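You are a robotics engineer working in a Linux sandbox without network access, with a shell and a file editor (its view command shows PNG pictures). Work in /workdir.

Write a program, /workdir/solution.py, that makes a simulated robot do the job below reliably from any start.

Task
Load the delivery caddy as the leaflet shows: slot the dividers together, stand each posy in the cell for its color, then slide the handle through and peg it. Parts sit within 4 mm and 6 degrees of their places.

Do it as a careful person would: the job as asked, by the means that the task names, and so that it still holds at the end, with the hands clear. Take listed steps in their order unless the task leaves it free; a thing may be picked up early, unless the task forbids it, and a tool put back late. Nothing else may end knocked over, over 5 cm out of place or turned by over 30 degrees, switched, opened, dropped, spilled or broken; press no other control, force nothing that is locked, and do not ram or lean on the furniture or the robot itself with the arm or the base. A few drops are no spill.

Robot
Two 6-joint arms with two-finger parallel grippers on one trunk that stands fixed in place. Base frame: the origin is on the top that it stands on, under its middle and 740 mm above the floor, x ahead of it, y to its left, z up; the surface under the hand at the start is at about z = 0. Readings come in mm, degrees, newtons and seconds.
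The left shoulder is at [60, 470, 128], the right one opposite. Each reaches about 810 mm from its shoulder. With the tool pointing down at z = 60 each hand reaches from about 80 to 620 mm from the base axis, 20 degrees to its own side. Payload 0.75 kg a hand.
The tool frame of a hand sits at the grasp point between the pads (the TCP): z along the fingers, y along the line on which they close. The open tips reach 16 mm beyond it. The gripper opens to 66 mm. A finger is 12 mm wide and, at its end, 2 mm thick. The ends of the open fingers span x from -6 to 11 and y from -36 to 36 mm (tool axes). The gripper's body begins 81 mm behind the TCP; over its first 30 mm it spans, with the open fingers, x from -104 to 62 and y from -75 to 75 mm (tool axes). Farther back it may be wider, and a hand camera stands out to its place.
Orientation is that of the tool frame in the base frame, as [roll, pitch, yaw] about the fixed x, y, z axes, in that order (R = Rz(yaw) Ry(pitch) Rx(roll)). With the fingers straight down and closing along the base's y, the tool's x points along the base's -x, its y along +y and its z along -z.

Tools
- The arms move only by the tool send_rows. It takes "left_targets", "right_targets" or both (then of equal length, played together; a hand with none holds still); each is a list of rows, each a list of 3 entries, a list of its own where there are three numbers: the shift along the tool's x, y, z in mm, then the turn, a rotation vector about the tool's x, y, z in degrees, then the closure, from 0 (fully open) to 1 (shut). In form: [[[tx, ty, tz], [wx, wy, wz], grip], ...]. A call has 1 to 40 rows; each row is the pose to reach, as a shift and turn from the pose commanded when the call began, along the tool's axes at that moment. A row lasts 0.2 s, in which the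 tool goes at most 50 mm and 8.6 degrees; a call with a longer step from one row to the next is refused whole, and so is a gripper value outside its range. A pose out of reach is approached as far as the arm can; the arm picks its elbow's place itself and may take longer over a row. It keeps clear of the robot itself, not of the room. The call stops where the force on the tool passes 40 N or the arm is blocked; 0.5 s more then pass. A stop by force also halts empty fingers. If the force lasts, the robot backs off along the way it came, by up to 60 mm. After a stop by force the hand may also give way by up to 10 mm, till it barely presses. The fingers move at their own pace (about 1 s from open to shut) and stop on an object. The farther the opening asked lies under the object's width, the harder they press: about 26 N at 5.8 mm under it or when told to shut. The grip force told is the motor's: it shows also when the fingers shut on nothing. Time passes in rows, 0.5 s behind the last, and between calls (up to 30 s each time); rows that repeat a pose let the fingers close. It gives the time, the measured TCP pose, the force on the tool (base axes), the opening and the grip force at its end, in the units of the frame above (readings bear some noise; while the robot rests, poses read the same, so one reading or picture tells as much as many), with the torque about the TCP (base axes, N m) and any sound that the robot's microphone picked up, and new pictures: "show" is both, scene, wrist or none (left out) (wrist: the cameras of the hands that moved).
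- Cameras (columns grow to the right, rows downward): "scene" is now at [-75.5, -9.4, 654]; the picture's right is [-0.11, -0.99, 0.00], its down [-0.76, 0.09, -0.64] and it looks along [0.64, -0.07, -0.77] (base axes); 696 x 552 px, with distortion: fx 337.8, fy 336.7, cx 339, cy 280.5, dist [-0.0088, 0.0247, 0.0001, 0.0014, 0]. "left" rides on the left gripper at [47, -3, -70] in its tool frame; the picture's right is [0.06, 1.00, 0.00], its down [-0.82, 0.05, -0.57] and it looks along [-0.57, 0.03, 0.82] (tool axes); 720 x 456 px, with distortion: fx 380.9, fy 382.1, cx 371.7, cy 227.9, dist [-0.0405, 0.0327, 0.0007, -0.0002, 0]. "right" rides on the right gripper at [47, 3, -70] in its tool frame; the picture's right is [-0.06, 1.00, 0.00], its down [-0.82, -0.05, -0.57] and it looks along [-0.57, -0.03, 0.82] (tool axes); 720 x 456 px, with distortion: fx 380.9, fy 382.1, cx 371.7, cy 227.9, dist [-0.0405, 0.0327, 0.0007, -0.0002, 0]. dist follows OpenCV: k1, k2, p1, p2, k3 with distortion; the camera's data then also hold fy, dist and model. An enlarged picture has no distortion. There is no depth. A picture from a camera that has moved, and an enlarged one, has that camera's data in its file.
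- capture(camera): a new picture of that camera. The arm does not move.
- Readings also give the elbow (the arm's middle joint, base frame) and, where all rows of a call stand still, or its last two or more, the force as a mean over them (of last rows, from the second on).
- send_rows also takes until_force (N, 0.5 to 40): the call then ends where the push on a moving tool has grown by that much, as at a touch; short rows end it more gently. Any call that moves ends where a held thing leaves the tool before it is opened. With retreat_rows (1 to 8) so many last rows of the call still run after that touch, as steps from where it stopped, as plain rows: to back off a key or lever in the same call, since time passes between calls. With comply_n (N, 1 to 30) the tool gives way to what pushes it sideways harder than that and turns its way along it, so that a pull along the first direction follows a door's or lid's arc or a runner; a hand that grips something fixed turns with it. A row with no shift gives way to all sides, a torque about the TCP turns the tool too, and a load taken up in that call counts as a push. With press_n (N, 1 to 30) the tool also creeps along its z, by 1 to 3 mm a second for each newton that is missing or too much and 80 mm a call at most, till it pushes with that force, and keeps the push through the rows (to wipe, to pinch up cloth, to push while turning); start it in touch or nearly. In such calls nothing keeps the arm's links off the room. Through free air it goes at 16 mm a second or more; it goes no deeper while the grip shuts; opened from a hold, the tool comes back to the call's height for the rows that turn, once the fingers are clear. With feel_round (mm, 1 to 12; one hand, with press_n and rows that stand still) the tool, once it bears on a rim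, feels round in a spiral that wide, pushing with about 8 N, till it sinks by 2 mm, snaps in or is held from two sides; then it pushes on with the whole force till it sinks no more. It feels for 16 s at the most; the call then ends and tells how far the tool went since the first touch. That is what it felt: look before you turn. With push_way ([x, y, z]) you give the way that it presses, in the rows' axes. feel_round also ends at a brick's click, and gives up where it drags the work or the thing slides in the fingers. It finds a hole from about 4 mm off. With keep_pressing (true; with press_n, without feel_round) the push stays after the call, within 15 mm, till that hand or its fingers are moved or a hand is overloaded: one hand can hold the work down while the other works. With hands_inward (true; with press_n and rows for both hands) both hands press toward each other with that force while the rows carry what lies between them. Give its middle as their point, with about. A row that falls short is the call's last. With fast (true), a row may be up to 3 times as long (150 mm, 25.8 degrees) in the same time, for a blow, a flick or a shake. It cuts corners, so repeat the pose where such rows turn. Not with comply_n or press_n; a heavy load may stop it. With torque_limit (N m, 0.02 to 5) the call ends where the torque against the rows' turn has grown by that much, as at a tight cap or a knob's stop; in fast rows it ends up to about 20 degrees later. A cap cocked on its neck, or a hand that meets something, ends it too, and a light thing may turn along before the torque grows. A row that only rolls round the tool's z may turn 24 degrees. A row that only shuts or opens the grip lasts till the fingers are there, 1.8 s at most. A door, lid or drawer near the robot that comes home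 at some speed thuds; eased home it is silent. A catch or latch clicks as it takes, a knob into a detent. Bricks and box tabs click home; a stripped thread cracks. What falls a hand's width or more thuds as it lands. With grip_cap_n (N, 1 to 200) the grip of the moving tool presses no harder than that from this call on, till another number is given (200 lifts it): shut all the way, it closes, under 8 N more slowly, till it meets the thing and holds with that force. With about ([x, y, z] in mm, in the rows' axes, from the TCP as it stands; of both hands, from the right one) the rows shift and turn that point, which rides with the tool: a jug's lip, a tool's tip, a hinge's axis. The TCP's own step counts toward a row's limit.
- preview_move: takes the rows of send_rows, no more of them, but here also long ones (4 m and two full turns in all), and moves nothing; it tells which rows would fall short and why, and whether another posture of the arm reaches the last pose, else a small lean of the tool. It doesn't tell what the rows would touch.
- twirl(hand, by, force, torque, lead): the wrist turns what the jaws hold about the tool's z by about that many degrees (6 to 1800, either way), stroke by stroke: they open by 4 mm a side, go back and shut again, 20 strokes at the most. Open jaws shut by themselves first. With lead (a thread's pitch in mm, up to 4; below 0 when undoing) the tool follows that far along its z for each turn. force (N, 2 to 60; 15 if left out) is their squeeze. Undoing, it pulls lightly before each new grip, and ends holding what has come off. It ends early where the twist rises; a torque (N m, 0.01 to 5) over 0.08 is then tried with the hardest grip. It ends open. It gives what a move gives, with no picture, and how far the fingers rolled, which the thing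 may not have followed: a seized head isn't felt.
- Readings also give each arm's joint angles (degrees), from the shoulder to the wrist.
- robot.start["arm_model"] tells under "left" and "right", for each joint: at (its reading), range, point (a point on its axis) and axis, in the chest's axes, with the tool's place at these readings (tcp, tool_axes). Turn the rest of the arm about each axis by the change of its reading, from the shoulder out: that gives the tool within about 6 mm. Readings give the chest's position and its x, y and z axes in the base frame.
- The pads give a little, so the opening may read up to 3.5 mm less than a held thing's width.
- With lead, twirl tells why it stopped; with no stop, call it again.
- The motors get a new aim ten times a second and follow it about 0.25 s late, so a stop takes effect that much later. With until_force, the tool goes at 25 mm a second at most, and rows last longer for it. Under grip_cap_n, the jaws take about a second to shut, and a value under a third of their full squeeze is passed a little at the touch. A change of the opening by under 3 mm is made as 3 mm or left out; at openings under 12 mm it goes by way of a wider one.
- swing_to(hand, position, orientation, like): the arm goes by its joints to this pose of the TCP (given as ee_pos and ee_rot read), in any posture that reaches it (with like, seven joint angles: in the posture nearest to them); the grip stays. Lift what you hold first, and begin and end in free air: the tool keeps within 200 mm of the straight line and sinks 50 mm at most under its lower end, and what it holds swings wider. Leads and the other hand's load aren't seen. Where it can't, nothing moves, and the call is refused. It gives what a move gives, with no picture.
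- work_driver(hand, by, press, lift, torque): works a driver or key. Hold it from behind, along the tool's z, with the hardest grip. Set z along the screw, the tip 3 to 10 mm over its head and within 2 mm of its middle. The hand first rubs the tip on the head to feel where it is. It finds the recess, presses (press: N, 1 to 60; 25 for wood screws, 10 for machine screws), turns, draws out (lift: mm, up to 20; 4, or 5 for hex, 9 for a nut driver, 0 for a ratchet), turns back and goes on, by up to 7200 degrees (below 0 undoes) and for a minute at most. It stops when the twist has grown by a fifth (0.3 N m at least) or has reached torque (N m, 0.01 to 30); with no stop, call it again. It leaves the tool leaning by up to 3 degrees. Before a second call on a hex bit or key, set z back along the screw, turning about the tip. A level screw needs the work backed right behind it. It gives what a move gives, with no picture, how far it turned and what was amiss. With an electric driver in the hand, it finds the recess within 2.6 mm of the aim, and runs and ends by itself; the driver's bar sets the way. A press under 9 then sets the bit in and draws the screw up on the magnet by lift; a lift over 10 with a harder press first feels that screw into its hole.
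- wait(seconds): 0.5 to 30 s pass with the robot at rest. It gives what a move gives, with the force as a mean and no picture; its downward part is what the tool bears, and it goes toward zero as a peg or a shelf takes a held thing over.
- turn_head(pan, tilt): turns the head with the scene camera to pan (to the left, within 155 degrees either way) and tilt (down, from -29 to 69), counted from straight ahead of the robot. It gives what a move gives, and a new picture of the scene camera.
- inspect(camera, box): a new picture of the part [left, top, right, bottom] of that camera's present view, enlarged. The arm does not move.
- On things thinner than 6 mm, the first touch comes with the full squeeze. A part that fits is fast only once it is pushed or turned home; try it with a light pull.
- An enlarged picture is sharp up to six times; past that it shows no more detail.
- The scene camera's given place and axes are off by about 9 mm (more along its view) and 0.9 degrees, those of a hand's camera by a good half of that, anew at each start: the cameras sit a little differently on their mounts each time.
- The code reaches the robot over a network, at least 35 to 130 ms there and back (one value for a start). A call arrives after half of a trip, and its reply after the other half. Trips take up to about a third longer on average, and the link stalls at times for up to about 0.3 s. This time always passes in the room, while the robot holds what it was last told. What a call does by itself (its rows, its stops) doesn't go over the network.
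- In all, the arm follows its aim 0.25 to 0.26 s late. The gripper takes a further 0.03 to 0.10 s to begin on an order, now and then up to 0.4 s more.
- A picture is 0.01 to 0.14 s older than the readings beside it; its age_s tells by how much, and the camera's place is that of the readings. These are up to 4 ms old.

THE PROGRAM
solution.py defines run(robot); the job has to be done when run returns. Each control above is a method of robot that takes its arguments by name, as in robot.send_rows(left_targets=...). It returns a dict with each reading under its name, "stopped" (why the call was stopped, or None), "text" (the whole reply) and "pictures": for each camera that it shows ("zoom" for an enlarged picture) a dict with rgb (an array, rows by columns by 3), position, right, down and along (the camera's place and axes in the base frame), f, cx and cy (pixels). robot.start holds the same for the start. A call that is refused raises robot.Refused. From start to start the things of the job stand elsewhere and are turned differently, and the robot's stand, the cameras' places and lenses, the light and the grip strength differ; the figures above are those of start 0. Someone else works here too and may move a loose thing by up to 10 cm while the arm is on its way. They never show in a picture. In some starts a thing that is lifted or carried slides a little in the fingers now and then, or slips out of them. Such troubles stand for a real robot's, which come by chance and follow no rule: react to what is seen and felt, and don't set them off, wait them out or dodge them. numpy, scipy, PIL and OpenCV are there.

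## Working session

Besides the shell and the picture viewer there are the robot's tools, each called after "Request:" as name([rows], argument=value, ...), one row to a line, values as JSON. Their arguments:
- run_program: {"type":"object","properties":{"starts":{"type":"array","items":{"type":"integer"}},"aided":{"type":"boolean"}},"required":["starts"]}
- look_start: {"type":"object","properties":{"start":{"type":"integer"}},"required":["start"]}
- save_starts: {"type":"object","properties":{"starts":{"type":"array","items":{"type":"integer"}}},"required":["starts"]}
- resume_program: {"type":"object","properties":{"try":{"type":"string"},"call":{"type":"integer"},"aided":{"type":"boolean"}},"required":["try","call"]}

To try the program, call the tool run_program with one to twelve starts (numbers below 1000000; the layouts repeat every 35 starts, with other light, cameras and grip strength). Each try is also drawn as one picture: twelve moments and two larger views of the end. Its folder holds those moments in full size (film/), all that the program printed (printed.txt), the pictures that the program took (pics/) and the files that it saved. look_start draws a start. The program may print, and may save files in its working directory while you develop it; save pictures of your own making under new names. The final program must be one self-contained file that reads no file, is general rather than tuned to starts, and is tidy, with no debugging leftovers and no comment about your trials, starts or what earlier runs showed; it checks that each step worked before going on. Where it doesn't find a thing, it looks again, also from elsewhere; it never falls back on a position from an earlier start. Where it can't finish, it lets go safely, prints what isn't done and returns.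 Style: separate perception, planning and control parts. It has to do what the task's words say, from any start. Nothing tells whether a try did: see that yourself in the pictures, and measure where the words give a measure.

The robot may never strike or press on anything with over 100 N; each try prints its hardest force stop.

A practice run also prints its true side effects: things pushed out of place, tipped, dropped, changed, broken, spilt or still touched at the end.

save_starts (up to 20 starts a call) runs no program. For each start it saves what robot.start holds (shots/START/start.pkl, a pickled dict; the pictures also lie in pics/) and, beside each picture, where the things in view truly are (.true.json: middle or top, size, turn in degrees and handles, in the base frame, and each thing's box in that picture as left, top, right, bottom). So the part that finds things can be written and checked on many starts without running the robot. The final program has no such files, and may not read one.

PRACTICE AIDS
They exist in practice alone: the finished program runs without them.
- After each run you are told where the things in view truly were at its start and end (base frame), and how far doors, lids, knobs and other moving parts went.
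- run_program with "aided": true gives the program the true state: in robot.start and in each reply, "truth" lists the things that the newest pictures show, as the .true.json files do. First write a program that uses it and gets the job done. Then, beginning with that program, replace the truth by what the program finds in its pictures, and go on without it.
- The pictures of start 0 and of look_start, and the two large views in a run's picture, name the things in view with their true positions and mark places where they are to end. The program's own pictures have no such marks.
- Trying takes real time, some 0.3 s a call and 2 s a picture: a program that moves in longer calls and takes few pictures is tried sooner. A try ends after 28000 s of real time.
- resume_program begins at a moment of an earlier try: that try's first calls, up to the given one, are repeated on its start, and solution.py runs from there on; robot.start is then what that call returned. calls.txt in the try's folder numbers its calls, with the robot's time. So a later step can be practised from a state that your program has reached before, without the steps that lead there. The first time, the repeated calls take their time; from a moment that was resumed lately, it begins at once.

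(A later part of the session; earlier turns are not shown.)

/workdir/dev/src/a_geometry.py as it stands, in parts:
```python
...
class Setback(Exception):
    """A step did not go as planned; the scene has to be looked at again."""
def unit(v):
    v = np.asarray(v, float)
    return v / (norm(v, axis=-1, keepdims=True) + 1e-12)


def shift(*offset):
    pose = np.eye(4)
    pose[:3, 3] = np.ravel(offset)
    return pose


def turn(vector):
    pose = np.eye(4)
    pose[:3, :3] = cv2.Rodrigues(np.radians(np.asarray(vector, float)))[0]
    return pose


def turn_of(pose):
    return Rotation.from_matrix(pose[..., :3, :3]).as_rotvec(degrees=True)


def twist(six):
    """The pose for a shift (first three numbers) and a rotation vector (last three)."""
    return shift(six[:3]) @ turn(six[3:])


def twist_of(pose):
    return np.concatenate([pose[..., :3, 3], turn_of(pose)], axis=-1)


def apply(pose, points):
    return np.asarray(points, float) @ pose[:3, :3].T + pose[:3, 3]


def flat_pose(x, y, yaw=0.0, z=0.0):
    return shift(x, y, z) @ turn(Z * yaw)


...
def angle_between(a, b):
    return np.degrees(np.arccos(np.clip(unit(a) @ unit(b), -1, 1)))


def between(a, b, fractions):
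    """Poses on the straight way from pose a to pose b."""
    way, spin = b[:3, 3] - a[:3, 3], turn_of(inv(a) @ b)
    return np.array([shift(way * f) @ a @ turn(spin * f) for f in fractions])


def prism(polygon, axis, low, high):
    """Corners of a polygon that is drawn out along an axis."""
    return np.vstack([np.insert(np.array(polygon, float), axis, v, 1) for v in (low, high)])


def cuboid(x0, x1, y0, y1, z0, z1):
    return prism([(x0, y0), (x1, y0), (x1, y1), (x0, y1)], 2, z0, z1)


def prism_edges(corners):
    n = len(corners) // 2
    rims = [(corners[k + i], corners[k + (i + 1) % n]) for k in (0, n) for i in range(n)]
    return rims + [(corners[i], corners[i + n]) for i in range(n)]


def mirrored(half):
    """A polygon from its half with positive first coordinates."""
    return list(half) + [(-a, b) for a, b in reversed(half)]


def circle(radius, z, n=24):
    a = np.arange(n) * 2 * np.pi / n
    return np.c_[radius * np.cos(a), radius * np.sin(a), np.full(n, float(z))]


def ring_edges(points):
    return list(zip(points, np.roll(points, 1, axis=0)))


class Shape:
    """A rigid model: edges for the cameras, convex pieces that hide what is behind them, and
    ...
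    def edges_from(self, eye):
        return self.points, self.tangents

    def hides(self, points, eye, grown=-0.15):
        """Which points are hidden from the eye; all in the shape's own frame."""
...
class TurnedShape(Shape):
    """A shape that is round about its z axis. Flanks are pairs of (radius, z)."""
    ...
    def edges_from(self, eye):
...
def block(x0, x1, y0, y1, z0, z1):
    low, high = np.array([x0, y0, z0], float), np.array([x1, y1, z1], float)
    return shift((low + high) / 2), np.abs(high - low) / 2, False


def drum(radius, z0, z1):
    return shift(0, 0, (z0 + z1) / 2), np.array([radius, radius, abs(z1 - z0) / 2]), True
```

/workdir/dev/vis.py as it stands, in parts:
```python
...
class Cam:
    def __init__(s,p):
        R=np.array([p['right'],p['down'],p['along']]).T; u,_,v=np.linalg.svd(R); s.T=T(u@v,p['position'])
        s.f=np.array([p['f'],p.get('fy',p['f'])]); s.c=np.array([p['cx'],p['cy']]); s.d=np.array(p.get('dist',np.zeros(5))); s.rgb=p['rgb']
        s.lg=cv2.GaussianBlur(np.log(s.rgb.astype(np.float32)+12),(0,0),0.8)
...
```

View /workdir/dev/m.png

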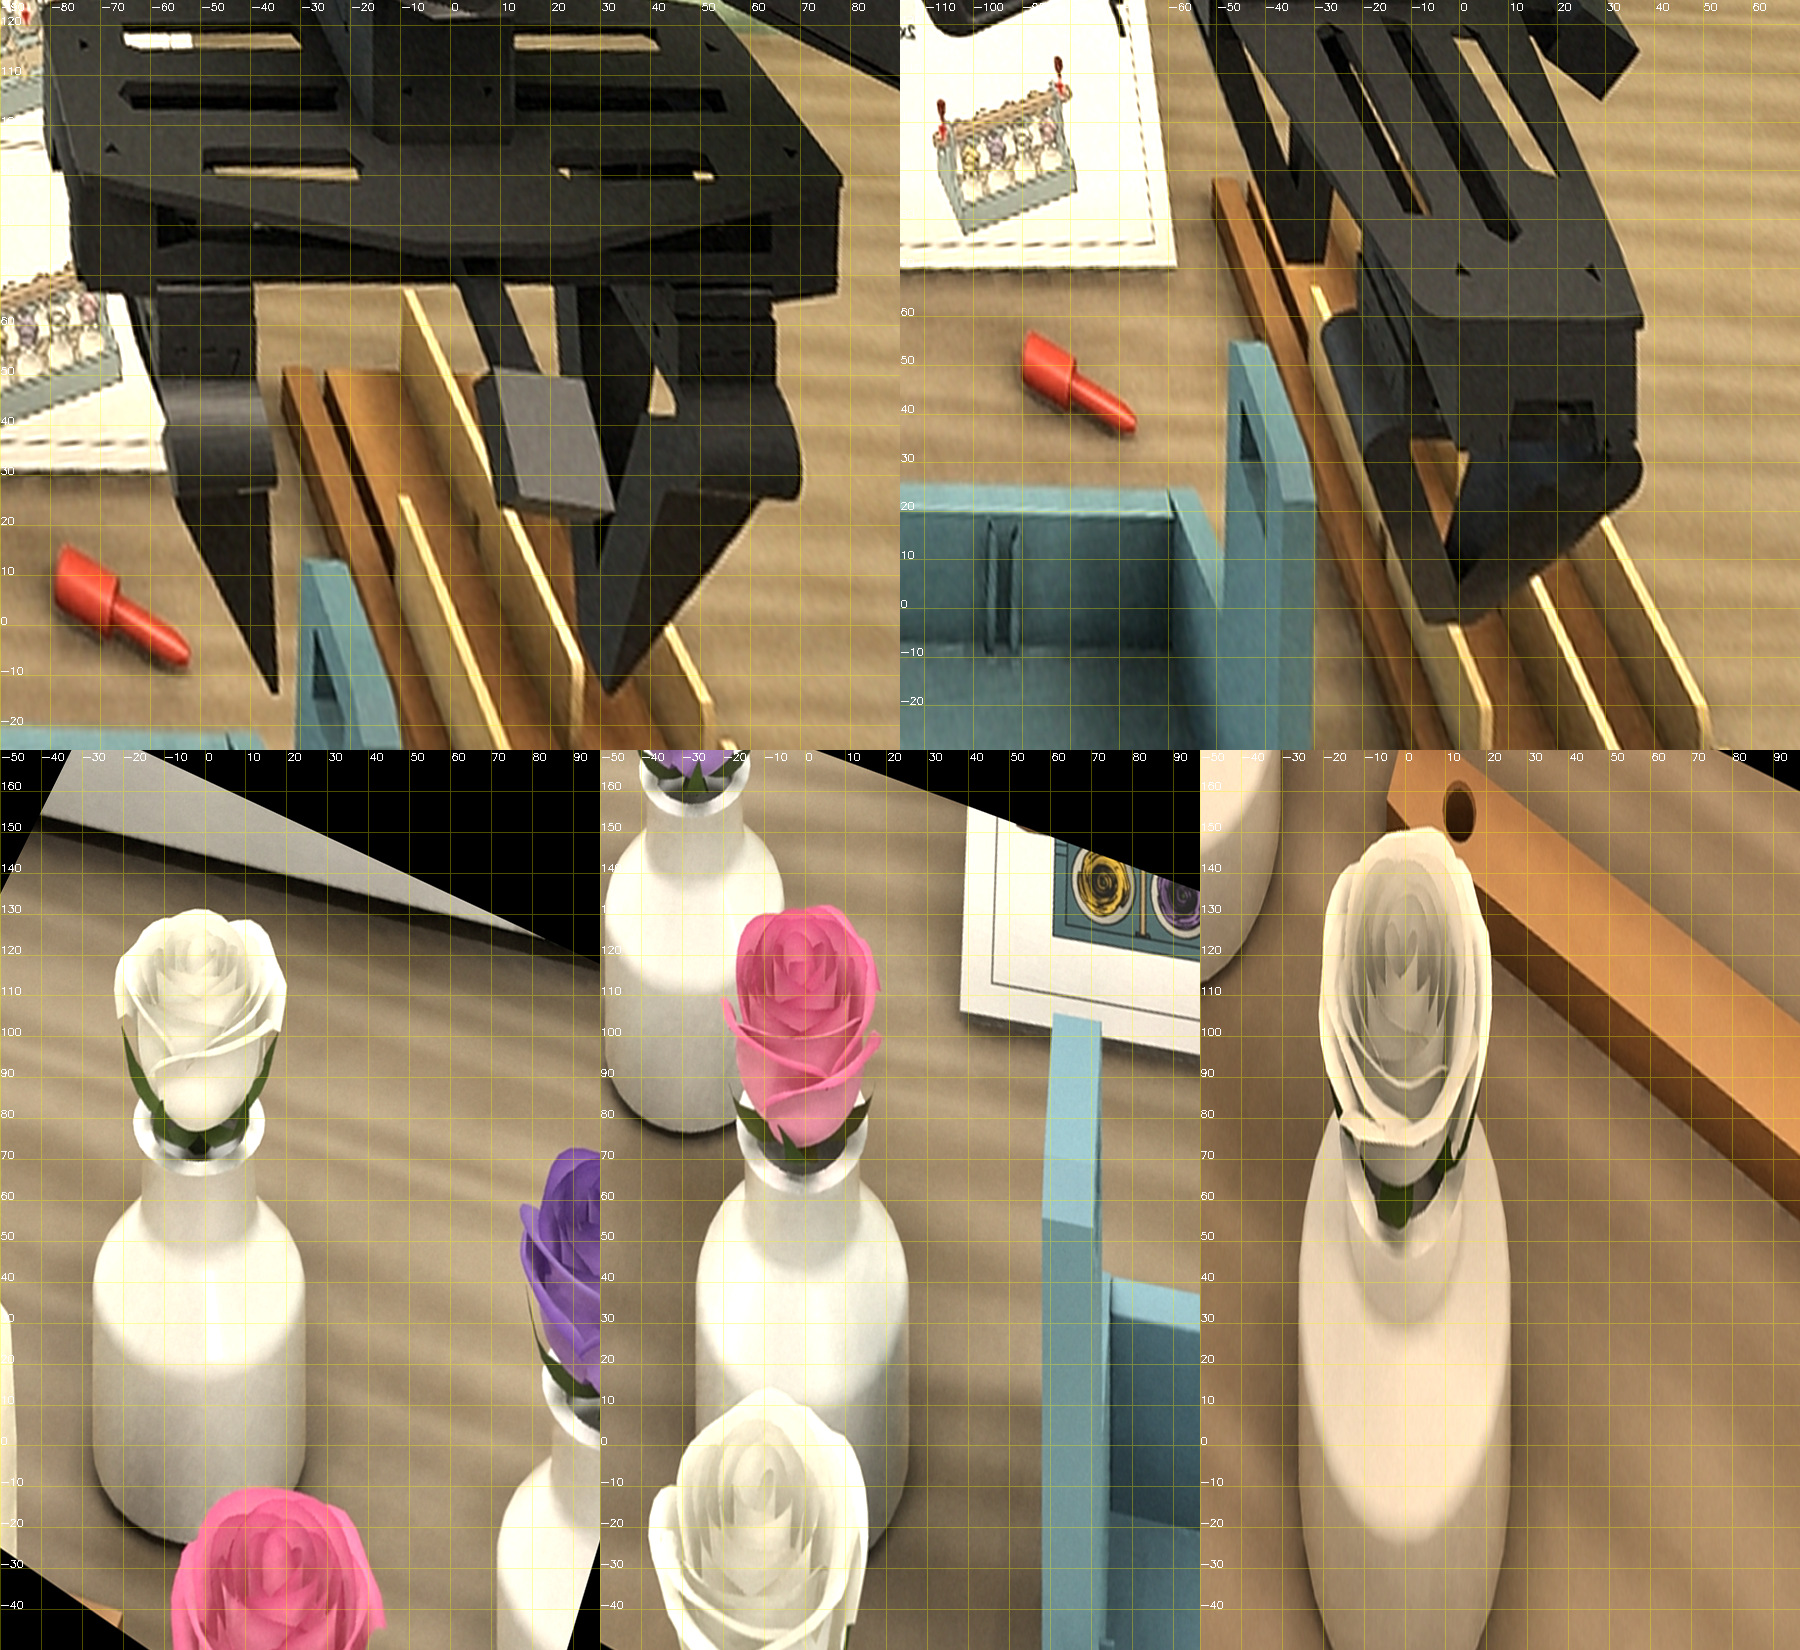

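```bash
cd /workdir/dev; cat > src/b_kit.py <<'E'


# ======================================================================================
# The kit. The caddy's frame has x along it to the robot's right and y across it, away.
# ======================================================================================
FLOOR = 8.0                     # top of the caddy's floor
RIM = 55.0                      # top of its long walls
POST_INNER, POST_OUTER, POST_TOP = 126.0, 136.0, 172.0
PITCH = 63.0                    # from one short divider to the next
ROW = 31.5                      # from the long divider to the middle of a cell
HANDLE_HEIGHT = 150.0
DIVIDER_HEIGHT = 44.0
BAR_HALF, PEG_HOLE = 168.0, 146.0
SHANK = 26.0
POSY_HEIGHT = 124.0


def caddy_shape():
    edges, pieces, blocks = [], [cuboid(-136, 136, -70, 70, 0, FLOOR)], [block(-136, 136, -70, 70, 0, FLOOR)]
    outline = [(70, 0), (70, RIM), (20, 75), (20, 166), (14, POST_TOP)]
    eye = 9.75
    low, high = HANDLE_HEIGHT - eye, HANDLE_HEIGHT + eye
    for s in (1, -1):
        a, b = s * POST_INNER, s * POST_OUTER
        edges += prism_edges(prism(mirrored(outline), 0, a, b)) + prism_edges(cuboid(a, b, -eye, eye, low, high))
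        pieces += [prism(mirrored(outline[:3]), 0, a, b), prism(mirrored([(20, high)] + outline[3:]), 0, a, b),
                   cuboid(a, b, -20, 20, 50, low), cuboid(a, b, eye, 20, 50, 166), cuboid(a, b, -eye, -20, 50, 166),
                   cuboid(-136, 136, s * 62, s * 70, 0, RIM - 0.5)]
        edges += [((-126, s * y, z), (126, s * y, z)) for y, z in ((70, 0), (70, RIM - 0.5), (62, RIM - 0.5), (62, FLOOR))]
        edges += [((a, -62, FLOOR), (a, 62, FLOOR))] + [((a, y, FLOOR), (a, y, RIM)) for y in (62, -62)]
        blocks += [block(a, b, -20, 20, 0, POST_TOP + 2), block(a, b, -70, 70, 0, 64), block(a, b, -45, 45, 0, 75),
                   block(-136, 136, s * 62, s * 70, 0, RIM)]
    return Shape(edges, pieces, blocks)


def divider_shape(half, notches, up):
    """Its frame is in the middle of the lower edge, x along it. Notches open upward or downward."""
    notched = [(x + dx, z) for x in notches
               for dx, z in ((-4.6, 44), (-2.6, 40), (-2.6, 22), (2.6, 22), (2.6, 40), (4.6, 44))]
    outline = [(x, z if up else 44 - z) for x, z in [(half, 0), (-half, 0), (-half, 44)] + notched + [(half, 44)]]
    cuts = [-half - 2.6] + list(notches) + [half + 2.6]
    pieces = [cuboid(a + 2.6, b - 2.6, -2, 2, 0, 44) for a, b in zip(cuts, cuts[1:])]
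    pieces.append(cuboid(-half, half, -2, 2, 0 if up else 44, 22))
    balls = [(x, 0, z, 2) for x in np.linspace(2 - half, half - 2, int(half / 6)) for z in (2, 22, 42)]
    return Shape(prism_edges(prism(outline, 1, -2, 2)), pieces, [block(-half, half, -2, 2, 0, 44)], balls, 2.0)


def bar_shape():
    """Its frame is in its middle, x along it, z along the peg holes."""
    body, tips = (prism(mirrored([(r, -r), (r, r)]), 0, -x, x) for r, x in ((9, BAR_HALF - 9), (6, BAR_HALF)))
    edges = prism_edges(body)[8:] + prism_edges(tips)[:8] + list(zip(body, tips))
    for x, z in itertools.product((PEG_HOLE, -PEG_HOLE), (9, -9)):
        edges += ring_edges(circle(5.3, z) + x * X)
    balls = [(x, y, z, 3) for x in np.linspace(-165, 165, 25) for y in (6, -6) for z in (6, -6)]
    return Shape(edges, [np.vstack([body, tips])], [block(-BAR_HALF, BAR_HALF, -9, 9, -9, 9)], balls)


def peg_shape():
    """Its frame is under the head; the shank points along -z."""
    head, shank = [(8, 0), (8, 20)], [(2, -SHANK), (4, 6 - SHANK), (4, 0)]
    return TurnedShape(head + shank[:1], [head, shank[:2], shank[1:]], [head, shank],
                       [drum(8, 0, 20), drum(4, -SHANK, 0)],
                       [(0, 0, 12, 8), (0, 0, 8, 8), (0, 0, -6, 4), (0, 0, -14, 4), (0, 0, -22, 4)], 1.0)


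def posy_shape():
    """Its frame is under the vase."""
    body, neck = [(24, 0), (26, 2), (26, 43), (14, 60)], [(14, 60), (14, 76)]
    lip, rose = [(16, 77), (16, 80)], [(14, 80), (21, 100), (22, 114), (15, POSY_HEIGHT)]
    balls = [(0, 0, 27, 26), (0, 0, 66, 16), (0, 0, 103, 21)] + [(*p, 8) for z in (8, 37) for p in circle(18, z, 10)]
    return TurnedShape([(25.6, 1.2), (25.8, 43), (16, 79)], [body[1:3], body[2:], neck], [body, neck, lip, rose],
                       [drum(26, 0, 48), drum(19, 0, 60), drum(16, 0, 90), drum(21, 90, POSY_HEIGHT)], balls, 2.0)


def rack_shape():
    """Its frame is on the table under the middle of the long divider's groove."""
    rails = [(2.6, 13), (-33.4, -2.6), (-69.4, -38.6), (-86, -74.6)]
    pieces = [cuboid(-135, 135, a, b, 6, 16) for a, b in rails] + [cuboid(-135, 135, -86, 13, 0, 6)]
    blocks = [block(-135, 135, a, b, 0, 16) for a, b in rails] + [block(-135, 135, -86, 13, 0, 6)]
    return Shape([e for p in pieces for e in prism_edges(p)], pieces, blocks, spacing=5.0)


SHAPES = {"caddy": caddy_shape(), "long divider": divider_shape(125.5, (-PITCH, 0, PITCH), True),
          "short divider": divider_shape(61.5, (0,), False), "bar": bar_shape(), "peg": peg_shape(),
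          "posy": posy_shape(), "rack": rack_shape()}


class Thing:
    """Something on the table or in a hand, where it was last seen."""

    def __init__(self, kind, pose, colour=None, shape=None):
        self.kind, self.pose, self.colour = kind, pose, colour
        self.shape = shape or SHAPES[kind]
        self.seat = None            # its pose in the caddy's frame, once it is put in

    @property
    def position(self):
        return self.pose[:3, 3]

    def __str__(self):
        return f"{self.colour} {self.kind}" if self.colour else self.kind
E
cat > src/c_robot.py <<'E'


# ======================================================================================
# The robot's model
# ======================================================================================
UPPER_ARM, FOREARM, HAND = np.array([59.55, 0.0, 300.0]), 300.0, 199.74
FULL_OPENING = 66.0


def rotations(axis, degrees):
    c, s = np.cos(np.radians(degrees)), np.sin(np.radians(degrees))
    i, j = (axis + 1) % 3, (axis + 2) % 3
    r = np.zeros(np.shape(degrees) + (3, 3))
    r[..., axis, axis], r[..., i, i], r[..., j, j], r[..., i, j], r[..., j, i] = 1, c, c, -s, s
    return r


def pointing(yaw=0.0, lean=0.0, roll=0.0):
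    """Fingers down with the hand's camera looking toward yaw; a lean swings the tips that way."""
    return turn(Z * yaw) @ turn(Y * -lean) @ turn(X * roll) @ np.diag([-1.0, 1, -1, 1])


class ArmModel:
    """Kinematics of one arm, with what its camera has shown about the errors of the readings."""

    SPREAD = np.array([1, 0.5, 0.5, 2.5, 2.5, 1.5, 3, 3, 6, 1, 1, 1, 15, 15, 6, 0.6, 0.6, 1.2])

    def __init__(self, hand, camera_in_tool):
        self.side = 1 if hand == "left" else -1
        self.shoulder = np.array([60.0, 470.0 * self.side, 128.0])
        self.nominal_camera = camera_in_tool
        self.set_errors(np.zeros(18))

    def set_errors(self, errors):
        """Six joint offsets, then the twists of the camera's mount and of the arm's base."""
        self.errors = errors
        self.camera = self.nominal_camera @ twist(errors[6:12])
        self.base = shift(300, 0, 0) @ twist(errors[12:]) @ shift(-300, 0, 0)

    def chain(self, q):
        """Tool pose, elbow and wrist as the robot itself reckons them."""
        q = np.moveaxis(np.asarray(q, float), -1, 0)
        upper = rotations(2, -self.side * q[0]) @ rotations(1, q[1])
        fore = upper @ rotations(1, q[2])
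        elbow = self.shoulder + upper @ UPPER_ARM
        wrist = elbow + fore[..., 2] * FOREARM
        tool = np.zeros(q.shape[1:] + (4, 4))
        tool[..., :3, :3] = fore @ rotations(2, -self.side * q[3]) @ rotations(1, q[4]) @ rotations(2, -self.side * q[5])
        tool[..., :3, 3], tool[..., 3, 3] = wrist + tool[..., :3, 2] * HAND, 1
        return tool, elbow, wrist

    def solve(self, tool):
        """Joint angles for tool poses as the robot reckons them; NaN where out of reach."""
        w = tool[..., :3, 3] - tool[..., :3, 2] * HAND - self.shoulder
        upper, crank = norm(UPPER_ARM), np.arctan2(UPPER_ARM[0], UPPER_ARM[2])
        cosine = ((w ** 2).sum(-1) - upper ** 2 - FOREARM ** 2) / (2 * upper * FOREARM)
        bend = np.where(np.abs(cosine) <= 1, np.arccos(np.clip(cosine, -1, 1)), np.nan)
        waist = np.degrees(np.arctan2(w[..., 1], w[..., 0]))
        lift = np.degrees(np.arctan2(norm(w[..., :2], axis=-1), w[..., 2]) - crank
                          - np.arctan2(FOREARM * np.sin(bend), upper + FOREARM * cosine))
        bend = np.degrees(bend + crank)
        m = np.swapaxes(rotations(2, waist) @ rotations(1, lift + bend), -1, -2) @ tool[..., :3, :3]
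        roll, spin = np.arctan2(m[..., 1, 2], m[..., 0, 2]), np.arctan2(m[..., 2, 1], -m[..., 2, 0])
        pitch = np.arccos(np.clip(m[..., 2, 2], -1, 1))
        return np.stack([-self.side * waist, lift, bend, *np.degrees([-self.side * roll, pitch, -self.side * spin])], -1)

    def tool(self, q):
        """Where the tool truly is at these joint readings."""
        return self.base @ self.chain(q + self.errors[:6])[0]

    def joints(self, pose):
        """The joint readings at which the tool truly is at the pose."""
        return self.solve(inv(self.base) @ pose) - self.errors[:6]

    def joints_of_picture(self, told_camera):
        return self.solve(told_camera @ inv(self.nominal_camera))

    def friction(self, q):
        """Middle and half width of the band of (command - reading) in which each joint rests."""
        tool, elbow, wrist = self.chain(q)
        out = rotations(2, -self.side * np.asarray(q)[..., 0])[..., 0]
        e, w, g = (((p - self.shoulder) * out).sum(-1) / 100 for p in (elbow, wrist, wrist + tool[..., :3, 2] * 95))
        shoulder_load, elbow_load = 0.87 * e + 0.48 * w + 0.74 * g, 0.48 * (w - e) + 0.74 * (g - e)
        middle, half = np.zeros(np.shape(q)), np.ones(np.shape(q)) * [0.11, 0.52, 0.15, 0.16, 0.28, 0.11]
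        middle[..., 1], middle[..., 2] = -0.2 - 0.16 * shoulder_load, -0.125 * elbow_load
        half[..., 1] += 0.105 * np.abs(shoulder_load)
        half[..., 2] += 0.085 * np.abs(elbow_load)
        return middle, half


FINGER = [(16, -3, 9, 2.5), (0, -7, 13, 9), (-25, -14, 20, 18), (-50, -21, 27, 27), (-81, -21, 27, 27)]


def finger_sections(opening, side):
    """Corners of a finger's cross sections, from (z, least x, greatest x, thickness), tip first."""
    return np.array([[(x, side * (opening / 2 + y), z) for x in (x0, x1) for y in (0, thick)]
                     for z, x0, x1, thick in FINGER], float)
E
cat > src/d_vision.py <<'E'


# ======================================================================================
# Perception: pictures, and fitting a shape's edges to them
# ======================================================================================
def told_pose(picture):
    u, _, vt = np.linalg.svd(np.array([picture["right"], picture["down"], picture["along"]]).T)
    pose = shift(picture["position"])
    pose[:3, :3] = u @ vt
    return pose


class View:
    """A picture with its lens and the true pose of its camera."""

    DIRECTIONS = 8

    def __init__(self, picture, pose):
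        self.rgb, self.pose, self.told = np.asarray(picture["rgb"]), pose, told_pose(picture)
        self.size = np.array(self.rgb.shape[1::-1])
        self.focal = np.array([picture["f"], picture.get("fy", picture["f"])])
        self.centre = np.array([picture["cx"], picture["cy"]]) - 0.5
        self.dist = np.array(picture.get("dist", np.zeros(5)), float)
        self.log = cv2.GaussianBlur(np.log(self.rgb.astype(np.float32) + 12), (0, 0), 0.8)
        self.blind = np.zeros(self.rgb.shape[:2], np.uint8)
        self._distances = None

    @property
    def eye(self):
        return self.pose[:3, 3]

    def depth(self, points):
        return (points - self.eye) @ self.pose[:3, 2]

    def project(self, points):
        local = (np.asarray(points, float) - self.eye) @ self.pose[:3, :3]
        x, y = np.moveaxis(local[..., :2] / np.maximum(local[..., 2:], 2), -1, 0)
        r = np.minimum(x * x + y * y, 3)
        k1, k2, p1, p2, k3 = self.dist
        gain = 1 + r * (k1 + r * (k2 + r * k3)) + 2 * p1 * np.clip(y, -2, 2) + 2 * p2 * np.clip(x, -2, 2)
        return np.stack([x * gain + p2 * r, y * gain + p1 * r], -1) * self.focal + self.centre

    def rays(self, pixels):
        seen = (np.asarray(pixels, float).reshape(-1, 1, 2) - self.centre) / self.focal
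        straight = cv2.undistortPoints(seen, np.eye(3), self.dist)[:, 0]
        return unit(np.c_[straight, np.ones(len(straight))]) @ self.pose[:3, :3].T

    def on_level(self, pixels, z):
        rays = self.rays(pixels)
        return self.eye + rays * ((z - self.eye[2]) / np.minimum(rays[:, 2:], -1e-3))

    def at(self, image, pixels):
        u, v = np.moveaxis(np.clip(np.rint(pixels), 0, self.size - 1).astype(int), -1, 0)
        return image[v, u]

    def shows(self, points, others=()):
        """Which points are in the picture, and hidden neither by the robot nor by other things."""
        pixels = self.project(points)
        shown = (self.depth(points) > 15) & ((pixels > 3) & (pixels < self.size - 4)).all(-1)
        shown &= self.at(self.blind, pixels) == 0
        for other in others:
            corners = apply(other.pose, other.shape.corners)
            near = shown.copy()
            if self.depth(corners).min() > 15:
                box = self.project(corners)
                near &= ((pixels > box.min(0) - 15) & (pixels < box.max(0) + 15)).all(-1)
            if near.any():
                back = inv(other.pose)
                shown[near] = ~other.shape.hides(apply(back, points[near]), apply(back, self.eye), grown=0.4)
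        return shown

    def cover(self, corners, rim):
        """Marks what a convex piece of the robot hides, and a rim of pixels round it."""
        if self.depth(corners).max() > 15:
            hull = cv2.convexHull(np.clip(self.project(corners), -9000, 9000).astype(np.int32))
            cv2.fillConvexPoly(self.blind, hull, 1)
            cv2.polylines(self.blind, [hull], True, 1, max(1, int(2 * rim)))

    def edge_distances(self):
        """For each direction, how far every pixel is from an edge that faces about that way."""
        if self._distances is None:
            smooth = cv2.GaussianBlur(self.log, (0, 0), 0.8)
            gx, gy = cv2.Sobel(smooth, -1, 1, 0), cv2.Sobel(smooth, -1, 0, 1)
            edges = cv2.Canny((gx * 125).astype(np.int16), (gy * 125).astype(np.int16), 14, 26, L2gradient=True) > 0
            doubled = np.arctan2(2 * (gx * gy).sum(2), (gx * gx - gy * gy).sum(2))
            self._distances = np.array([
                cv2.distanceTransform((~(edges & (np.cos(doubled - a) > 0.75))).astype(np.uint8), cv2.DIST_L2, 3)
                for a in np.arange(self.DIRECTIONS, dtype=np.float32) * 2 * np.pi / self.DIRECTIONS])
        return self._distances

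    def edge_support(self, pixels, normals, tolerance):
        """From 0 to 1: how near each pixel is to an edge with that normal."""
        direction = np.rint(np.arctan2(normals[..., 1], normals[..., 0]) / np.pi * self.DIRECTIONS).astype(int)
        u, v = np.moveaxis(np.clip(np.rint(pixels), 0, self.size - 1).astype(int), -1, 0)
        return np.maximum(0, 1 - np.minimum(self.edge_distances()[direction % self.DIRECTIONS, v, u], 999) / tolerance)

    def nearest_edges(self, pixels, normals, span):
        """Offset along each normal to the likeliest edge within the span, and that edge's weight."""
        steps = np.arange(-span - 2, span + 3)
        profile = 0
        for aside in (-1.5, 0, 1.5):
            xy = ((pixels + aside * normals[:, ::-1] * [-1, 1])[:, None] + steps[:, None] * normals[:, None])
            profile = profile + cv2.remap(self.log, xy.astype(np.float32), None, cv2.INTER_LINEAR,
                                          borderMode=cv2.BORDER_REPLICATE) / 3
        slope = norm(profile[:, 2:] - profile[:, :-2], axis=2) / 2
        mid, steps = slope[:, 1:-1], steps[2:-2]
        peaks = (mid >= slope[:, :-2]) & (mid >= slope[:, 2:]) & (mid > 0.022)
        score = peaks * np.minimum(mid, 0.12) * np.exp(-0.5 * (steps / (0.6 * span)) ** 2)
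        i, j = np.arange(len(score)), score.argmax(1)
        a, b, c = slope[i, j], slope[i, j + 1], slope[i, j + 2]
        offset = steps[j] + np.clip(0.5 * (a - c) / np.minimum(a - 2 * b + c, -1e-9), -1, 1)
        return offset, (score[i, j] > 0) * np.minimum(b / 0.08, 1)


class Outline:
    """The edge points of a shape that a view shows, and how they move with a twist about a pivot."""

    def __init__(self, view, shape, pose, pivot, others):
        eye = apply(inv(pose), view.eye)
        points, tangents = shape.edges_from(eye)
        facing = ~shape.hides(points, eye)
        points, tangents = apply(pose, points[facing]), tangents[facing] @ pose[:3, :3].T
        shown = view.shows(points, others)
        self.view, self.share = view, shown.mean() if len(shown) else 0.0
        self.points, tangents = points[shown], tangents[shown]
        self.pixels = view.project(self.points)
        self.normals = unit(view.project(self.points + 0.1 * tangents) - self.pixels)[:, ::-1] * [-1, 1]
        axes, arms = pivot[:3, :3].T, self.points - pivot[:3, 3]
        motions = list(axes) + [np.radians(np.cross(axis, arms)) for axis in axes]
        self.motion = np.stack([view.project(self.points + 0.01 * m) - self.pixels for m in motions], -1) / 0.01


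class Fit:
    """A pose found in pictures: the share of shown edge points that lie on edges, their number,
    the share of the outline in sight, and the information on a twist about the pivot."""

    def __init__(self, pose, quality=0.0, count=0, share=0.0, information=None):
        self.pose, self.quality, self.count, self.share, self.information = pose, quality, count, share, information

    def good(self, quality=0.6, count=30):
        return self.quality >= quality and self.count >= count


def likely_twists(outlines, spread, how_many=3):
    """A coarse-to-fine random search for the twists that bring the outlines onto edges."""
    random = np.random.default_rng(0)
    picks = [(o, slice(None, None, max(1, len(o.pixels) * len(outlines) // 220))) for o in outlines]
    motion = np.vstack([o.motion[pick] for o, pick in picks])
    effect = np.einsum("nij,nik->jk", motion, motion) / len(motion)
    step = 1.3 * np.sqrt(np.diag(effect) @ spread ** 2)
    best = np.zeros((1, 6))
    for level in itertools.count():
        scatter = np.linalg.cholesky(inv(np.diag((1.3 * spread) ** -2.0) + (level > 0) * 2 * effect / step ** 2))
        tried = np.vstack([best, best[random.integers(len(best), size=1200)] + random.normal(size=(1200, 6)) @ scatter.T])
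        tolerance = max(2.5, 0.6 * step)
        score = sum(o.view.edge_support(o.pixels[pick] + np.tensordot(tried, o.motion[pick], (1, 2)),
                                        o.normals[pick], tolerance).sum(1) for o, pick in picks) / len(motion)
        tried = tried[np.argsort(0.004 * ((tried / spread) ** 2).sum(1) - score)[:200]]
        best = []
        while len(tried) and len(best) < 6:
            best.append(tried[0])
            apart = tried - tried[0]
            tried = tried[((apart @ effect) * apart).sum(1) > max(3.0, 0.3 * step) ** 2]
        best = np.array(best)
        if step < 3.5:
            return best[:how_many]
        step *= 0.55


def refine(views, shape, pose, spread, pivot, others, offset, spans=(5, 4, 3, 2)):
    """Robust Gauss-Newton steps from the pose twisted by the offset."""
    carried, prior = inv(pivot) @ pose, np.diag(spread ** -2.0)
    for span in spans:
        moved = pivot @ twist(offset)
        outlines = [o for o in (Outline(v, shape, moved @ carried, moved, others) for v in views) if len(o.pixels)]
        if not outlines:
            return Fit(pose)
        found = [o.view.nearest_edges(o.pixels, o.normals, span) for o in outlines]
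        gap, strength = (np.concatenate(part) for part in zip(*found))
        slopes = np.vstack([np.einsum("ni,nij->nj", o.normals, o.motion) for o in outlines])
        change = np.zeros(6)
        for _ in range(5):
            weight = 0.3 * strength / (1 + ((gap - slopes @ change) / (0.35 * span)) ** 2) ** 2
            information = slopes.T @ (slopes * weight[:, None])
            change = np.linalg.solve(information + prior, slopes.T @ (weight * gap) - prior @ offset)
        offset = twist_of(twist(offset) @ twist(change))
    on_edge = (strength > 0) & (np.abs(gap - slopes @ change) < 1.3)
    return Fit(pivot @ twist(offset) @ carried, on_edge.mean(), int(on_edge.sum()),
               max(o.share for o in outlines), information + prior)


def locate(views, shape, pose, spread, others=(), pivot=None):
    """Finds the shape near the pose. The spread is that of a twist about the pivot, which unless
    given has the world's axes and lies at the shape's origin."""
    spread = np.maximum(np.array(spread, float), 1e-3)
    pivot = shift(pose[:3, 3]) if pivot is None else pivot
    outlines = [o for o in (Outline(v, shape, pose, pivot, others) for v in views) if len(o.pixels) > 8]
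    if not outlines:
        return Fit(pose)
    fits = [refine(views, shape, pose, spread, pivot, others, t) for t in likely_twists(outlines, spread)]

    def merit(fit):
        away = twist_of(inv(pivot) @ fit.pose @ inv(pose) @ pivot) / spread
        return fit.quality * fit.count / (fit.count + 15) - 0.004 * away @ away
    return max(fits, key=merit)
E
cat > src/e_calib.py <<'E'


# ======================================================================================
# Perception: where the cameras and the hands truly are
# ======================================================================================
def camera_from_caddy(view, caddy, spread, others=()):
    """Finds the view's camera from the caddy; the fit's pose is that of the camera."""
    fit = locate([view], caddy.shape, caddy.pose, spread, others, pivot=view.pose)
    fit.pose = caddy.pose @ inv(fit.pose) @ view.pose
    return fit


class Calibration:
    """Collects true poses of a hand's camera and solves for the errors of the arm's readings."""

    MODEL_NOISE = np.array([0.25, 0.25, 0.3, 0.05, 0.05, 0.05])

    def __init__(self, model):
        self.model, self.sightings, self.mount = model, [], None

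    def whitener(self, fit):
        return np.linalg.cholesky(inv(inv(fit.information) + np.diag(self.MODEL_NOISE ** 2))).T

    def add(self, view, fit):
        self.sightings.append((self.model.joints_of_picture(view.told), fit.pose, self.whitener(fit)))

    def misfits(self):
        joints, seen, whiteners = (np.array(column) for column in zip(*self.sightings))
        return np.einsum("nij,nj->ni", whiteners, twist_of(inv(seen) @ self.model.tool(joints) @ self.model.camera))

    def solve(self):
        def residuals(errors):
            self.model.set_errors(errors)
            parts = [errors / ArmModel.SPREAD]
            if self.sightings:
                misfits = self.misfits()
                parts.append((misfits / (1 + (misfits ** 2).sum(1, keepdims=True) / 25) ** 0.35).ravel())
            if self.mount:
                parts.append(self.whitener(self.mount) @ twist_of(inv(self.mount.pose) @ self.model.camera))
            return np.concatenate(parts)
        self.model.set_errors(least_squares(residuals, self.model.errors, x_scale=ArmModel.SPREAD).x)
E
cat > src/h_control.py <<'E'


# ======================================================================================
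# Control
# ======================================================================================
class Stopped(Setback):
    """The robot ended a call early."""


class Arm:
    """Drives one arm along joint paths, allowing for the friction and the sag of its joints."""

    ROW_SHIFT, ROW_TURN, ROWS = 49.0, 8.5, 40

    def __init__(self, rig, hand):
        self.rig, self.hand = rig, hand
        self.command = self.read_pose()
        self.model = ArmModel(hand, inv(self.command) @ told_pose(rig.robot.start["pictures"][hand]))
        self.calibration = Calibration(self.model)
        self.closure = 0.0
        self.load = np.zeros(6)         # lasting part of the command's offset, per joint
        self.wander = np.zeros(6)       # passing part
        self.held, self.hold = None, None   # the thing in the fingers and its pose in the tool's frame
        self.in_step = False            # whether self.command is known to be the robot's own

    def read_pose(self):
        pose = shift(self.rig.readings[self.hand + "_ee_pos"])
        pose[:3, :3] = Rotation.from_euler("xyz", self.rig.readings[self.hand + "_ee_rot"], degrees=True).as_matrix()
        return pose

    @property
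    def q(self):
        coarse = np.delete(self.rig.readings[self.hand + "_joint angles"], 2)
        fine = self.model.solve(self.read_pose())
        return 0.7 * fine + 0.3 * coarse if np.all(np.abs(fine - coarse) < 1) else coarse

    @property
    def pose(self):
        return self.model.tool(self.q)

    @property
    def opening(self):
        return self.rig.readings[self.hand + "_opening"]

    def send(self, commands, **options):
        """Plays commanded poses as rows, dividing steps that are too long for one."""
        poses = []
        for before, after in zip([self.command] + list(commands), commands):
            step = twist_of(inv(before) @ after)
            n = int(max(norm(step[:3]) / self.ROW_SHIFT, norm(step[3:]) / self.ROW_TURN)) + 1
            poses += list(between(before, after, np.arange(1, n + 1) / n))
        for first in range(0, len(poses), self.ROWS):
            part = np.array(poses[first:first + self.ROWS])
            rows = [[t[:3].tolist(), t[3:].tolist(), self.closure] for t in twist_of(inv(self.command) @ part).round(4)]
            reply = self.rig.call("send_rows", **{self.hand + "_targets": rows}, **options)
            self.command = part[-1]
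            if reply["stopped"] or "out of reach" in reply["text"]:
                self.command, self.in_step = self.model.chain(self.q + self.model.friction(self.q)[0])[0], False
                raise Stopped(f"the {self.hand} arm stopped: {reply['stopped'] or 'out of reach'}")

    def resynchronise(self):
        """Gives the arm an absolute command where it is; only in free air."""
        self.command = self.model.chain(self.q + self.model.friction(self.q)[0])[0]
        self.rig.call("swing_to", hand=self.hand, position=self.command[:3, 3].tolist(),
                      orientation=Rotation.from_matrix(self.command[:3, :3]).as_euler("xyz", degrees=True).tolist(),
                      like=list(self.rig.readings[self.hand + "_joint angles"]))
        self.in_step = True

    def follow(self, path, rest=0, learn=True):
        """Moves through joint readings, one a row. Each joint is commanded at the edge of its
        friction band on the side that it goes to; what is left over at the end is learnt."""
        start, path = self.q, np.atleast_2d(path)
        if np.isnan(path).any():
            raise Setback(f"a pose is out of the {self.hand} arm's reach")
        way = np.clip(np.diff(np.vstack([start, path]), axis=0) / 0.04, -1, 1)
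        middle, half = self.model.friction(path)
        wander = np.outer(0.88 ** np.arange(1, len(path) + 1), self.wander)
        commands = list(self.model.chain(path + middle + way * half + self.load + wander)[0])
        self.wander = wander[-1]
        self.send(commands + commands[-1:] * rest)
        if learn:
            short = np.clip(path[-1] - self.q, -1.5, 1.5)
            self.wander = self.wander + 0.7 * short
            self.load = np.clip(self.load + 0.08 * short, -0.6, 0.6)

    def glide(self, pose, step=12.0, spin=5.0, rest=0, learn=True):
        """Moves the tool straight to the pose."""
        gap = twist_of(inv(self.pose) @ pose)
        n = int(max(norm(gap[:3]) / step, norm(gap[3:]) / spin)) + 1
        self.follow(self.model.joints(between(self.pose, pose, np.arange(1, n + 1) / n)), rest, learn)

    def settle(self, pose, tolerance, points=((0, 0, 0),), axes=np.eye(4), tries=10):
        """Corrects till the points of the tool's frame are within the tolerance (along the given
        axes) of where the pose has them. Tells whether they are."""
        for attempt in range(tries + 1):
            off = (apply(self.pose, points) - apply(pose, points)) @ axes[:3, :3]
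            if np.all(np.abs(off) <= tolerance) and norm(turn_of(inv(self.pose) @ pose)) < 1.2:
                return True
            if attempt < tries:
                self.glide(pose)
        return False

    def set_opening(self, opening, **options):
        self.closure = float(np.clip(1 - opening / FULL_OPENING, 0, 1))
        self.send([self.command] * 2, **options)


class Rig:
    """The robot: its latest readings, its arms and its cameras."""

    def __init__(self, robot):
        self.robot, self.readings = robot, robot.start
        self.arms = {hand: Arm(self, hand) for hand in HANDS}
        self.scene_mount = np.eye(4)
        self.lenses = {name: View(p, told_pose(p)) for name, p in robot.start["pictures"].items()}

    def call(self, name, **arguments):
        reply = getattr(self.robot, name)(**arguments)
        if "left_ee_pos" in reply:
            self.readings = reply
            for arm in self.arms.values():
                if arm.held:
                    arm.held.pose = arm.pose @ arm.hold
        return reply

    def other(self, arm):
        return next(a for a in self.arms.values() if a is not arm)

    def place_view(self, camera, view):
        """Gives the view its true pose and marks what the robot hides in it."""
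        if camera == "scene":
            view.pose = view.told @ self.scene_mount
        else:
            model = self.arms[camera].model
            view.pose = model.tool(model.joints_of_picture(view.told)) @ model.camera
        return view

    def mask_robot(self, view):
        for arm in self.arms.values():
            pose = arm.pose
            for side in (1, -1):
                sections = apply(pose, finger_sections(arm.opening, side))
                rim = 1.5 * view.focal[0] / max(norm(pose[:3, 3] - view.eye), 60)
                for a, b in zip(sections, sections[1:]):
                    view.cover(np.vstack([a, b]), rim)
        return view

    def look(self, camera, points=None, border=12.0):
        """A picture from the camera; with points, enlarged to them and a border (mm) round them."""
        lens = self.lenses[camera]
        lens.pose = lens.told @ self.scene_mount if camera == "scene" else self.arms[camera].pose @ self.arms[camera].model.camera
        picture = None
        if points is not None and lens.depth(points).min() > 20:
            pixels, rim = lens.project(points), border * lens.focal[0] / lens.depth(points).mean()
            low, high = np.clip(pixels.min(0) - rim, 0, lens.size), np.clip(pixels.max(0) + rim, 0, lens.size)
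            part = max(((high - low) / lens.size).max(), 1 / 6 if camera == "scene" else 1 / 3)
            if part < 0.85:
                low = np.clip((low + high - part * lens.size) / 2, 0, (1 - part) * lens.size)
                box = np.rint(np.r_[low, low + part * lens.size]).astype(int).tolist()
                picture = self.call("inspect", camera=camera, box=box)["pictures"]["zoom"]
        if picture is None:
            picture = self.call("capture", camera=camera)["pictures"][camera]
        return self.mask_robot(self.place_view(camera, View(picture, None)))
E
cat > build.py <<'E'
import glob,sys
src=''.join(open(f).read() for f in sorted(glob.glob('/workdir/dev/src/*.py')))
open('/workdir/dev/sol.py','w').write(src)
extra=''.join('\n\n'+open(f).read() for f in sys.argv[1:])
open('/workdir/solution.py','w').write(src+extra)
E
cat > dbg.py <<'E'
import sys,pickle,time
np.set_printoptions(precision=2,suppress=True,linewidth=200)
_n=[0]
def overlay(views,shape,pose,others=(),tag=''):
    for v in views:
        im=cv2.convertScaleAbs(v.rgb,alpha=1.3)[...,::-1].copy(); o=Outline(v,shape,pose,pose,others)
        im[cv2.morphologyEx(v.blind,cv2.MORPH_GRADIENT,np.ones((2,2)))>0]=(255,0,255)
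        for p in np.rint(o.pixels).astype(int): im[p[1]:p[1]+2,p[0]:p[0]+2]=(0,255,0)
        _n[0]+=1; cv2.imwrite(f'o{_n[0]:03d}_{tag}.jpg',im)
def truth_pose(t):
    z={'handle bar':9,'long divider':6,'short divider':6}.get(t['name'],0); yaw=t['yaw']
    if t['name']=='delivery caddy' and yaw>0: yaw-=180
    return flat_pose(*t['centre'][:2],yaw,z)
def jmove(arm,pose):
    q0,q1=arm.q,arm.model.joints(pose); n=2
    while True:
        path=q0+np.outer(np.linspace(0,1,n+1),q1-q0); Ts=arm.model.tool(path); d=twist_of(inv(Ts[:-1])@Ts[1:])
        if norm(d[:,:3],axis=1).max()<38 and norm(d[:,3:],axis=1).max()<7.5: break
        n+=1
    arm.follow(np.vstack([path[1:-1],q1+np.outer([.5,.2,.05,0],path[-2]-q1)]))
def quickcal(rig,truth,hands=HANDS):
    caddy=Thing('caddy',truth_pose(truth[0]))
    for a in rig.arms.values(): a.resynchronise(); jmove(a,shift(200,470*a.model.side,300)@pointing())
    v=rig.look('scene',apply(caddy.pose,caddy.shape.corners),25); f=camera_from_caddy(v,caddy,[6,6,12,1,1,1]); rig.scene_mount=inv(v.told)@f.pose; print('scene',f.quality,twist_of(rig.scene_mount))
    rg=np.random.default_rng(1); C=caddy.position
    for h in hands:
        a=rig.arms[h]; n=0; sg=a.model.side
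        while n<8:
            P=shift(rg.uniform(120,390),sg*rg.uniform(-100,350),rg.uniform(225,300))@pointing(rg.uniform(-180,180),rg.uniform(-35,45),rg.uniform(-30,30)); q=a.model.joints(P)
            if not(q[2]>35 and 25<q[4]<106 and abs(q[5])<160 and abs(q[3])<100): continue
            if angle_between(apply(inv(P),C+50*Z)-[47,0,-70],[-.42,0,.907])>11: continue
            mid=a.model.tool(a.q+np.outer(np.linspace(0,1,12),q-a.q))[:,:3,3]
            if mid[:,2].min()<215 or mid[:,0].max()>410: continue
            n+=1; jmove(a,P); v=rig.look(h); t=time.time(); f=camera_from_caddy(v,caddy,[6,6,8,3,3,3] if n<4 else [3,3,3,1,1,1]); print(h,round(f.quality,2),f.count,twist_of(inv(v.pose)@f.pose),round(time.time()-t,2))
            if f.good(.7): a.calibration.add(v,f); a.calibration.solve()
        print(a.model.errors,norm(a.calibration.misfits(),axis=1))
        jmove(a,shift(200,470*sg,300)@pointing())
    return caddy
def say(a,t=''):
    r=a.rig.readings; h=a.hand; print(t,r['time_s'],a.pose[:3,3].round(1),'F',r[h+'_wrist_force'],'o',r[h+'_opening'],r[h+'_grasp_force'],r['stopped'] or '',r.get('sound',''))
E
cat > e1.py <<'E'
def run(robot):
    sys.stdout=open('out.txt','w',buffering=1)
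    rig=Rig(robot); tr=robot.start['truth']; caddy=quickcal(rig,tr)
    pickle.dump({h:a.model.errors for h,a in rig.arms.items()},open('errors.pkl','wb'))
    V=[]
    a=rig.arms['right']; eye=rig.lenses['scene'].eye
    # gripper seen squarely from the side and from the front
    p=np.array([250,-20,330.]); d=unit(p-eye); z=unit(Y-d*(Y@d))
    for xax in (-d,np.cross(d,z),d):
        P=shift(p); P[:3,:3]=np.array([xax,np.cross(z,xax),z]).T; q=a.model.joints(P); print(q)
        if abs(q[5])<170 and abs(q[3])<170:
            jmove(a,P); v=rig.look('scene',apply(a.pose,cuboid(-100,60,-70,70,-200,16))); V.append(('grip',v,a.pose))
    jmove(a,shift(250,-200,260)@pointing())
    for o in (66,40,20,0,66):
        a.set_opening(o); say(a,f'open {o}'); v=rig.look('right'); V.append(('fing',v,a.pose))
    posy=Thing('posy',truth_pose(tr[9]))
    P=shift(posy.position+190*Z)@pointing(60); jmove(a,P); v=rig.look('right',apply(posy.pose,posy.shape.corners))
    f=locate([v],posy.shape,posy.pose,[4,4,0,0,0,0]); print('posy',f.quality,f.count,f.pose[:3,3]); posy.pose=f.pose; overlay([v],posy.shape,f.pose,tag='posy')
    for z in (134,128,120,110,100,90,80,70,60):
        P=shift(posy.position+z*Z)@pointing(60)@shift(-3,0,0); a.glide(P)
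        for k in range(6):
            e=a.pose[:3,3]-P[:3,3]; print('   ',e.round(1),end='')
            if norm(e)<.5: break
            a.glide(P)
        print(); a.set_opening(0,grip_cap_n=8); say(a,f'z {z}'); v=rig.look('scene',apply(posy.pose,posy.shape.corners),20); V.append(('posy',v,a.pose)); rig.look('right'); a.set_opening(66)
        print([ (t['centre'],t['tilt']) for t in rig.readings['truth'] if t['name']=='table posy' and norm(np.array(t['centre'][:2])-posy.position[:2])<40])
    a.glide(shift(posy.position+190*Z)@pointing(60))
    for t,v,p in V: v.log=None; v._distances=None
    pickle.dump([(t,v.__dict__,p) for t,v,p in V],open('views.pkl','wb'))
E
python3 build.py dbg.py e1.py; python3 -c "import sol"
```

```text
(no output)
```

Request:
run_program(starts=[0], aided=true)

```text
start 0: the program ran to its end; ended at 206 s after 150 calls; force stops 0; side effects: none; picture: runs/008_start0/film.png
truly, at the start (base frame, mm): delivery caddy middle [317.0, 45.0, 87.0], turned -90.0 degrees; long divider middle [400.0, 331.0, 28.0], turned 0.0 degrees; short divider middle [325.0, 295.0, 28.0], turned 0.0 degrees; short divider middle [475.0, 295.0, 28.0], turned 0.0 degrees; short divider middle [400.0, 259.0, 28.0], turned 0.0 degrees; table posy middle [411.0, -278.0, 62.0], turned -80.0 degrees; table posy middle [241.0, -205.0, 62.0], turned 4.0 degrees; table posy middle [553.0, -358.0, 62.0], turned -85.0 degrees; table posy middle [103.0, -316.0, 62.0], turned -115.0 degrees; table posy middle [132.0, -151.0, 62.0], turned 69.0 degrees; table posy middle [310.0, -325.0, 62.0], turned 14.0 degrees; table posy middle [358.0, -179.0, 62.0], turned -118.0 degrees; table posy middle [223.0, -335.0, 62.0], turned -60.0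 degrees; handle bar middle [200.0, 26.0, 9.0], turned -88.0 degrees; handle peg middle [263.0, 382.0, 8.0], turned 175.0 degrees; handle peg middle [457.0, 159.0, 8.0], turned 30.0 degrees
truly, at the end (base frame, mm): delivery caddy middle [317.0, 45.0, 87.0], turned -90.0 degrees; long divider middle [400.0, 331.0, 28.0], turned 0.0 degrees; short divider middle [325.0, 295.0, 28.0], turned 0.0 degrees; short divider middle [475.0, 295.0, 28.0], turned 0.0 degrees; short divider middle [400.0, 259.0, 28.0], turned 0.0 degrees; table posy middle [411.0, -278.0, 62.0], turned -80.0 degrees; table posy middle [241.0, -205.0, 62.0], turned 4.0 degrees; table posy middle [553.0, -358.0, 62.0], turned -85.0 degrees; table posy middle [103.0, -316.0, 62.0], turned -115.0 degrees; table posy middle [132.0, -151.0, 62.0], turned 61.0 degrees; table posy middle [310.0, -325.0, 62.0], turned 14.0 degrees; table posy middle [358.0, -179.0, 62.0], turned -118.0 degrees; table posy middle [223.0, -335.0, 62.0], turned -60.0 degrees; handle bar middle [200.0, 26.0, 9.0], turned -88.0 degrees; handle peg middle [263.0, 382.0, 8.0], turned 175.0 degrees; handle peg middle [457.0, 159.0, 8.0], turned 30.0 degrees
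```

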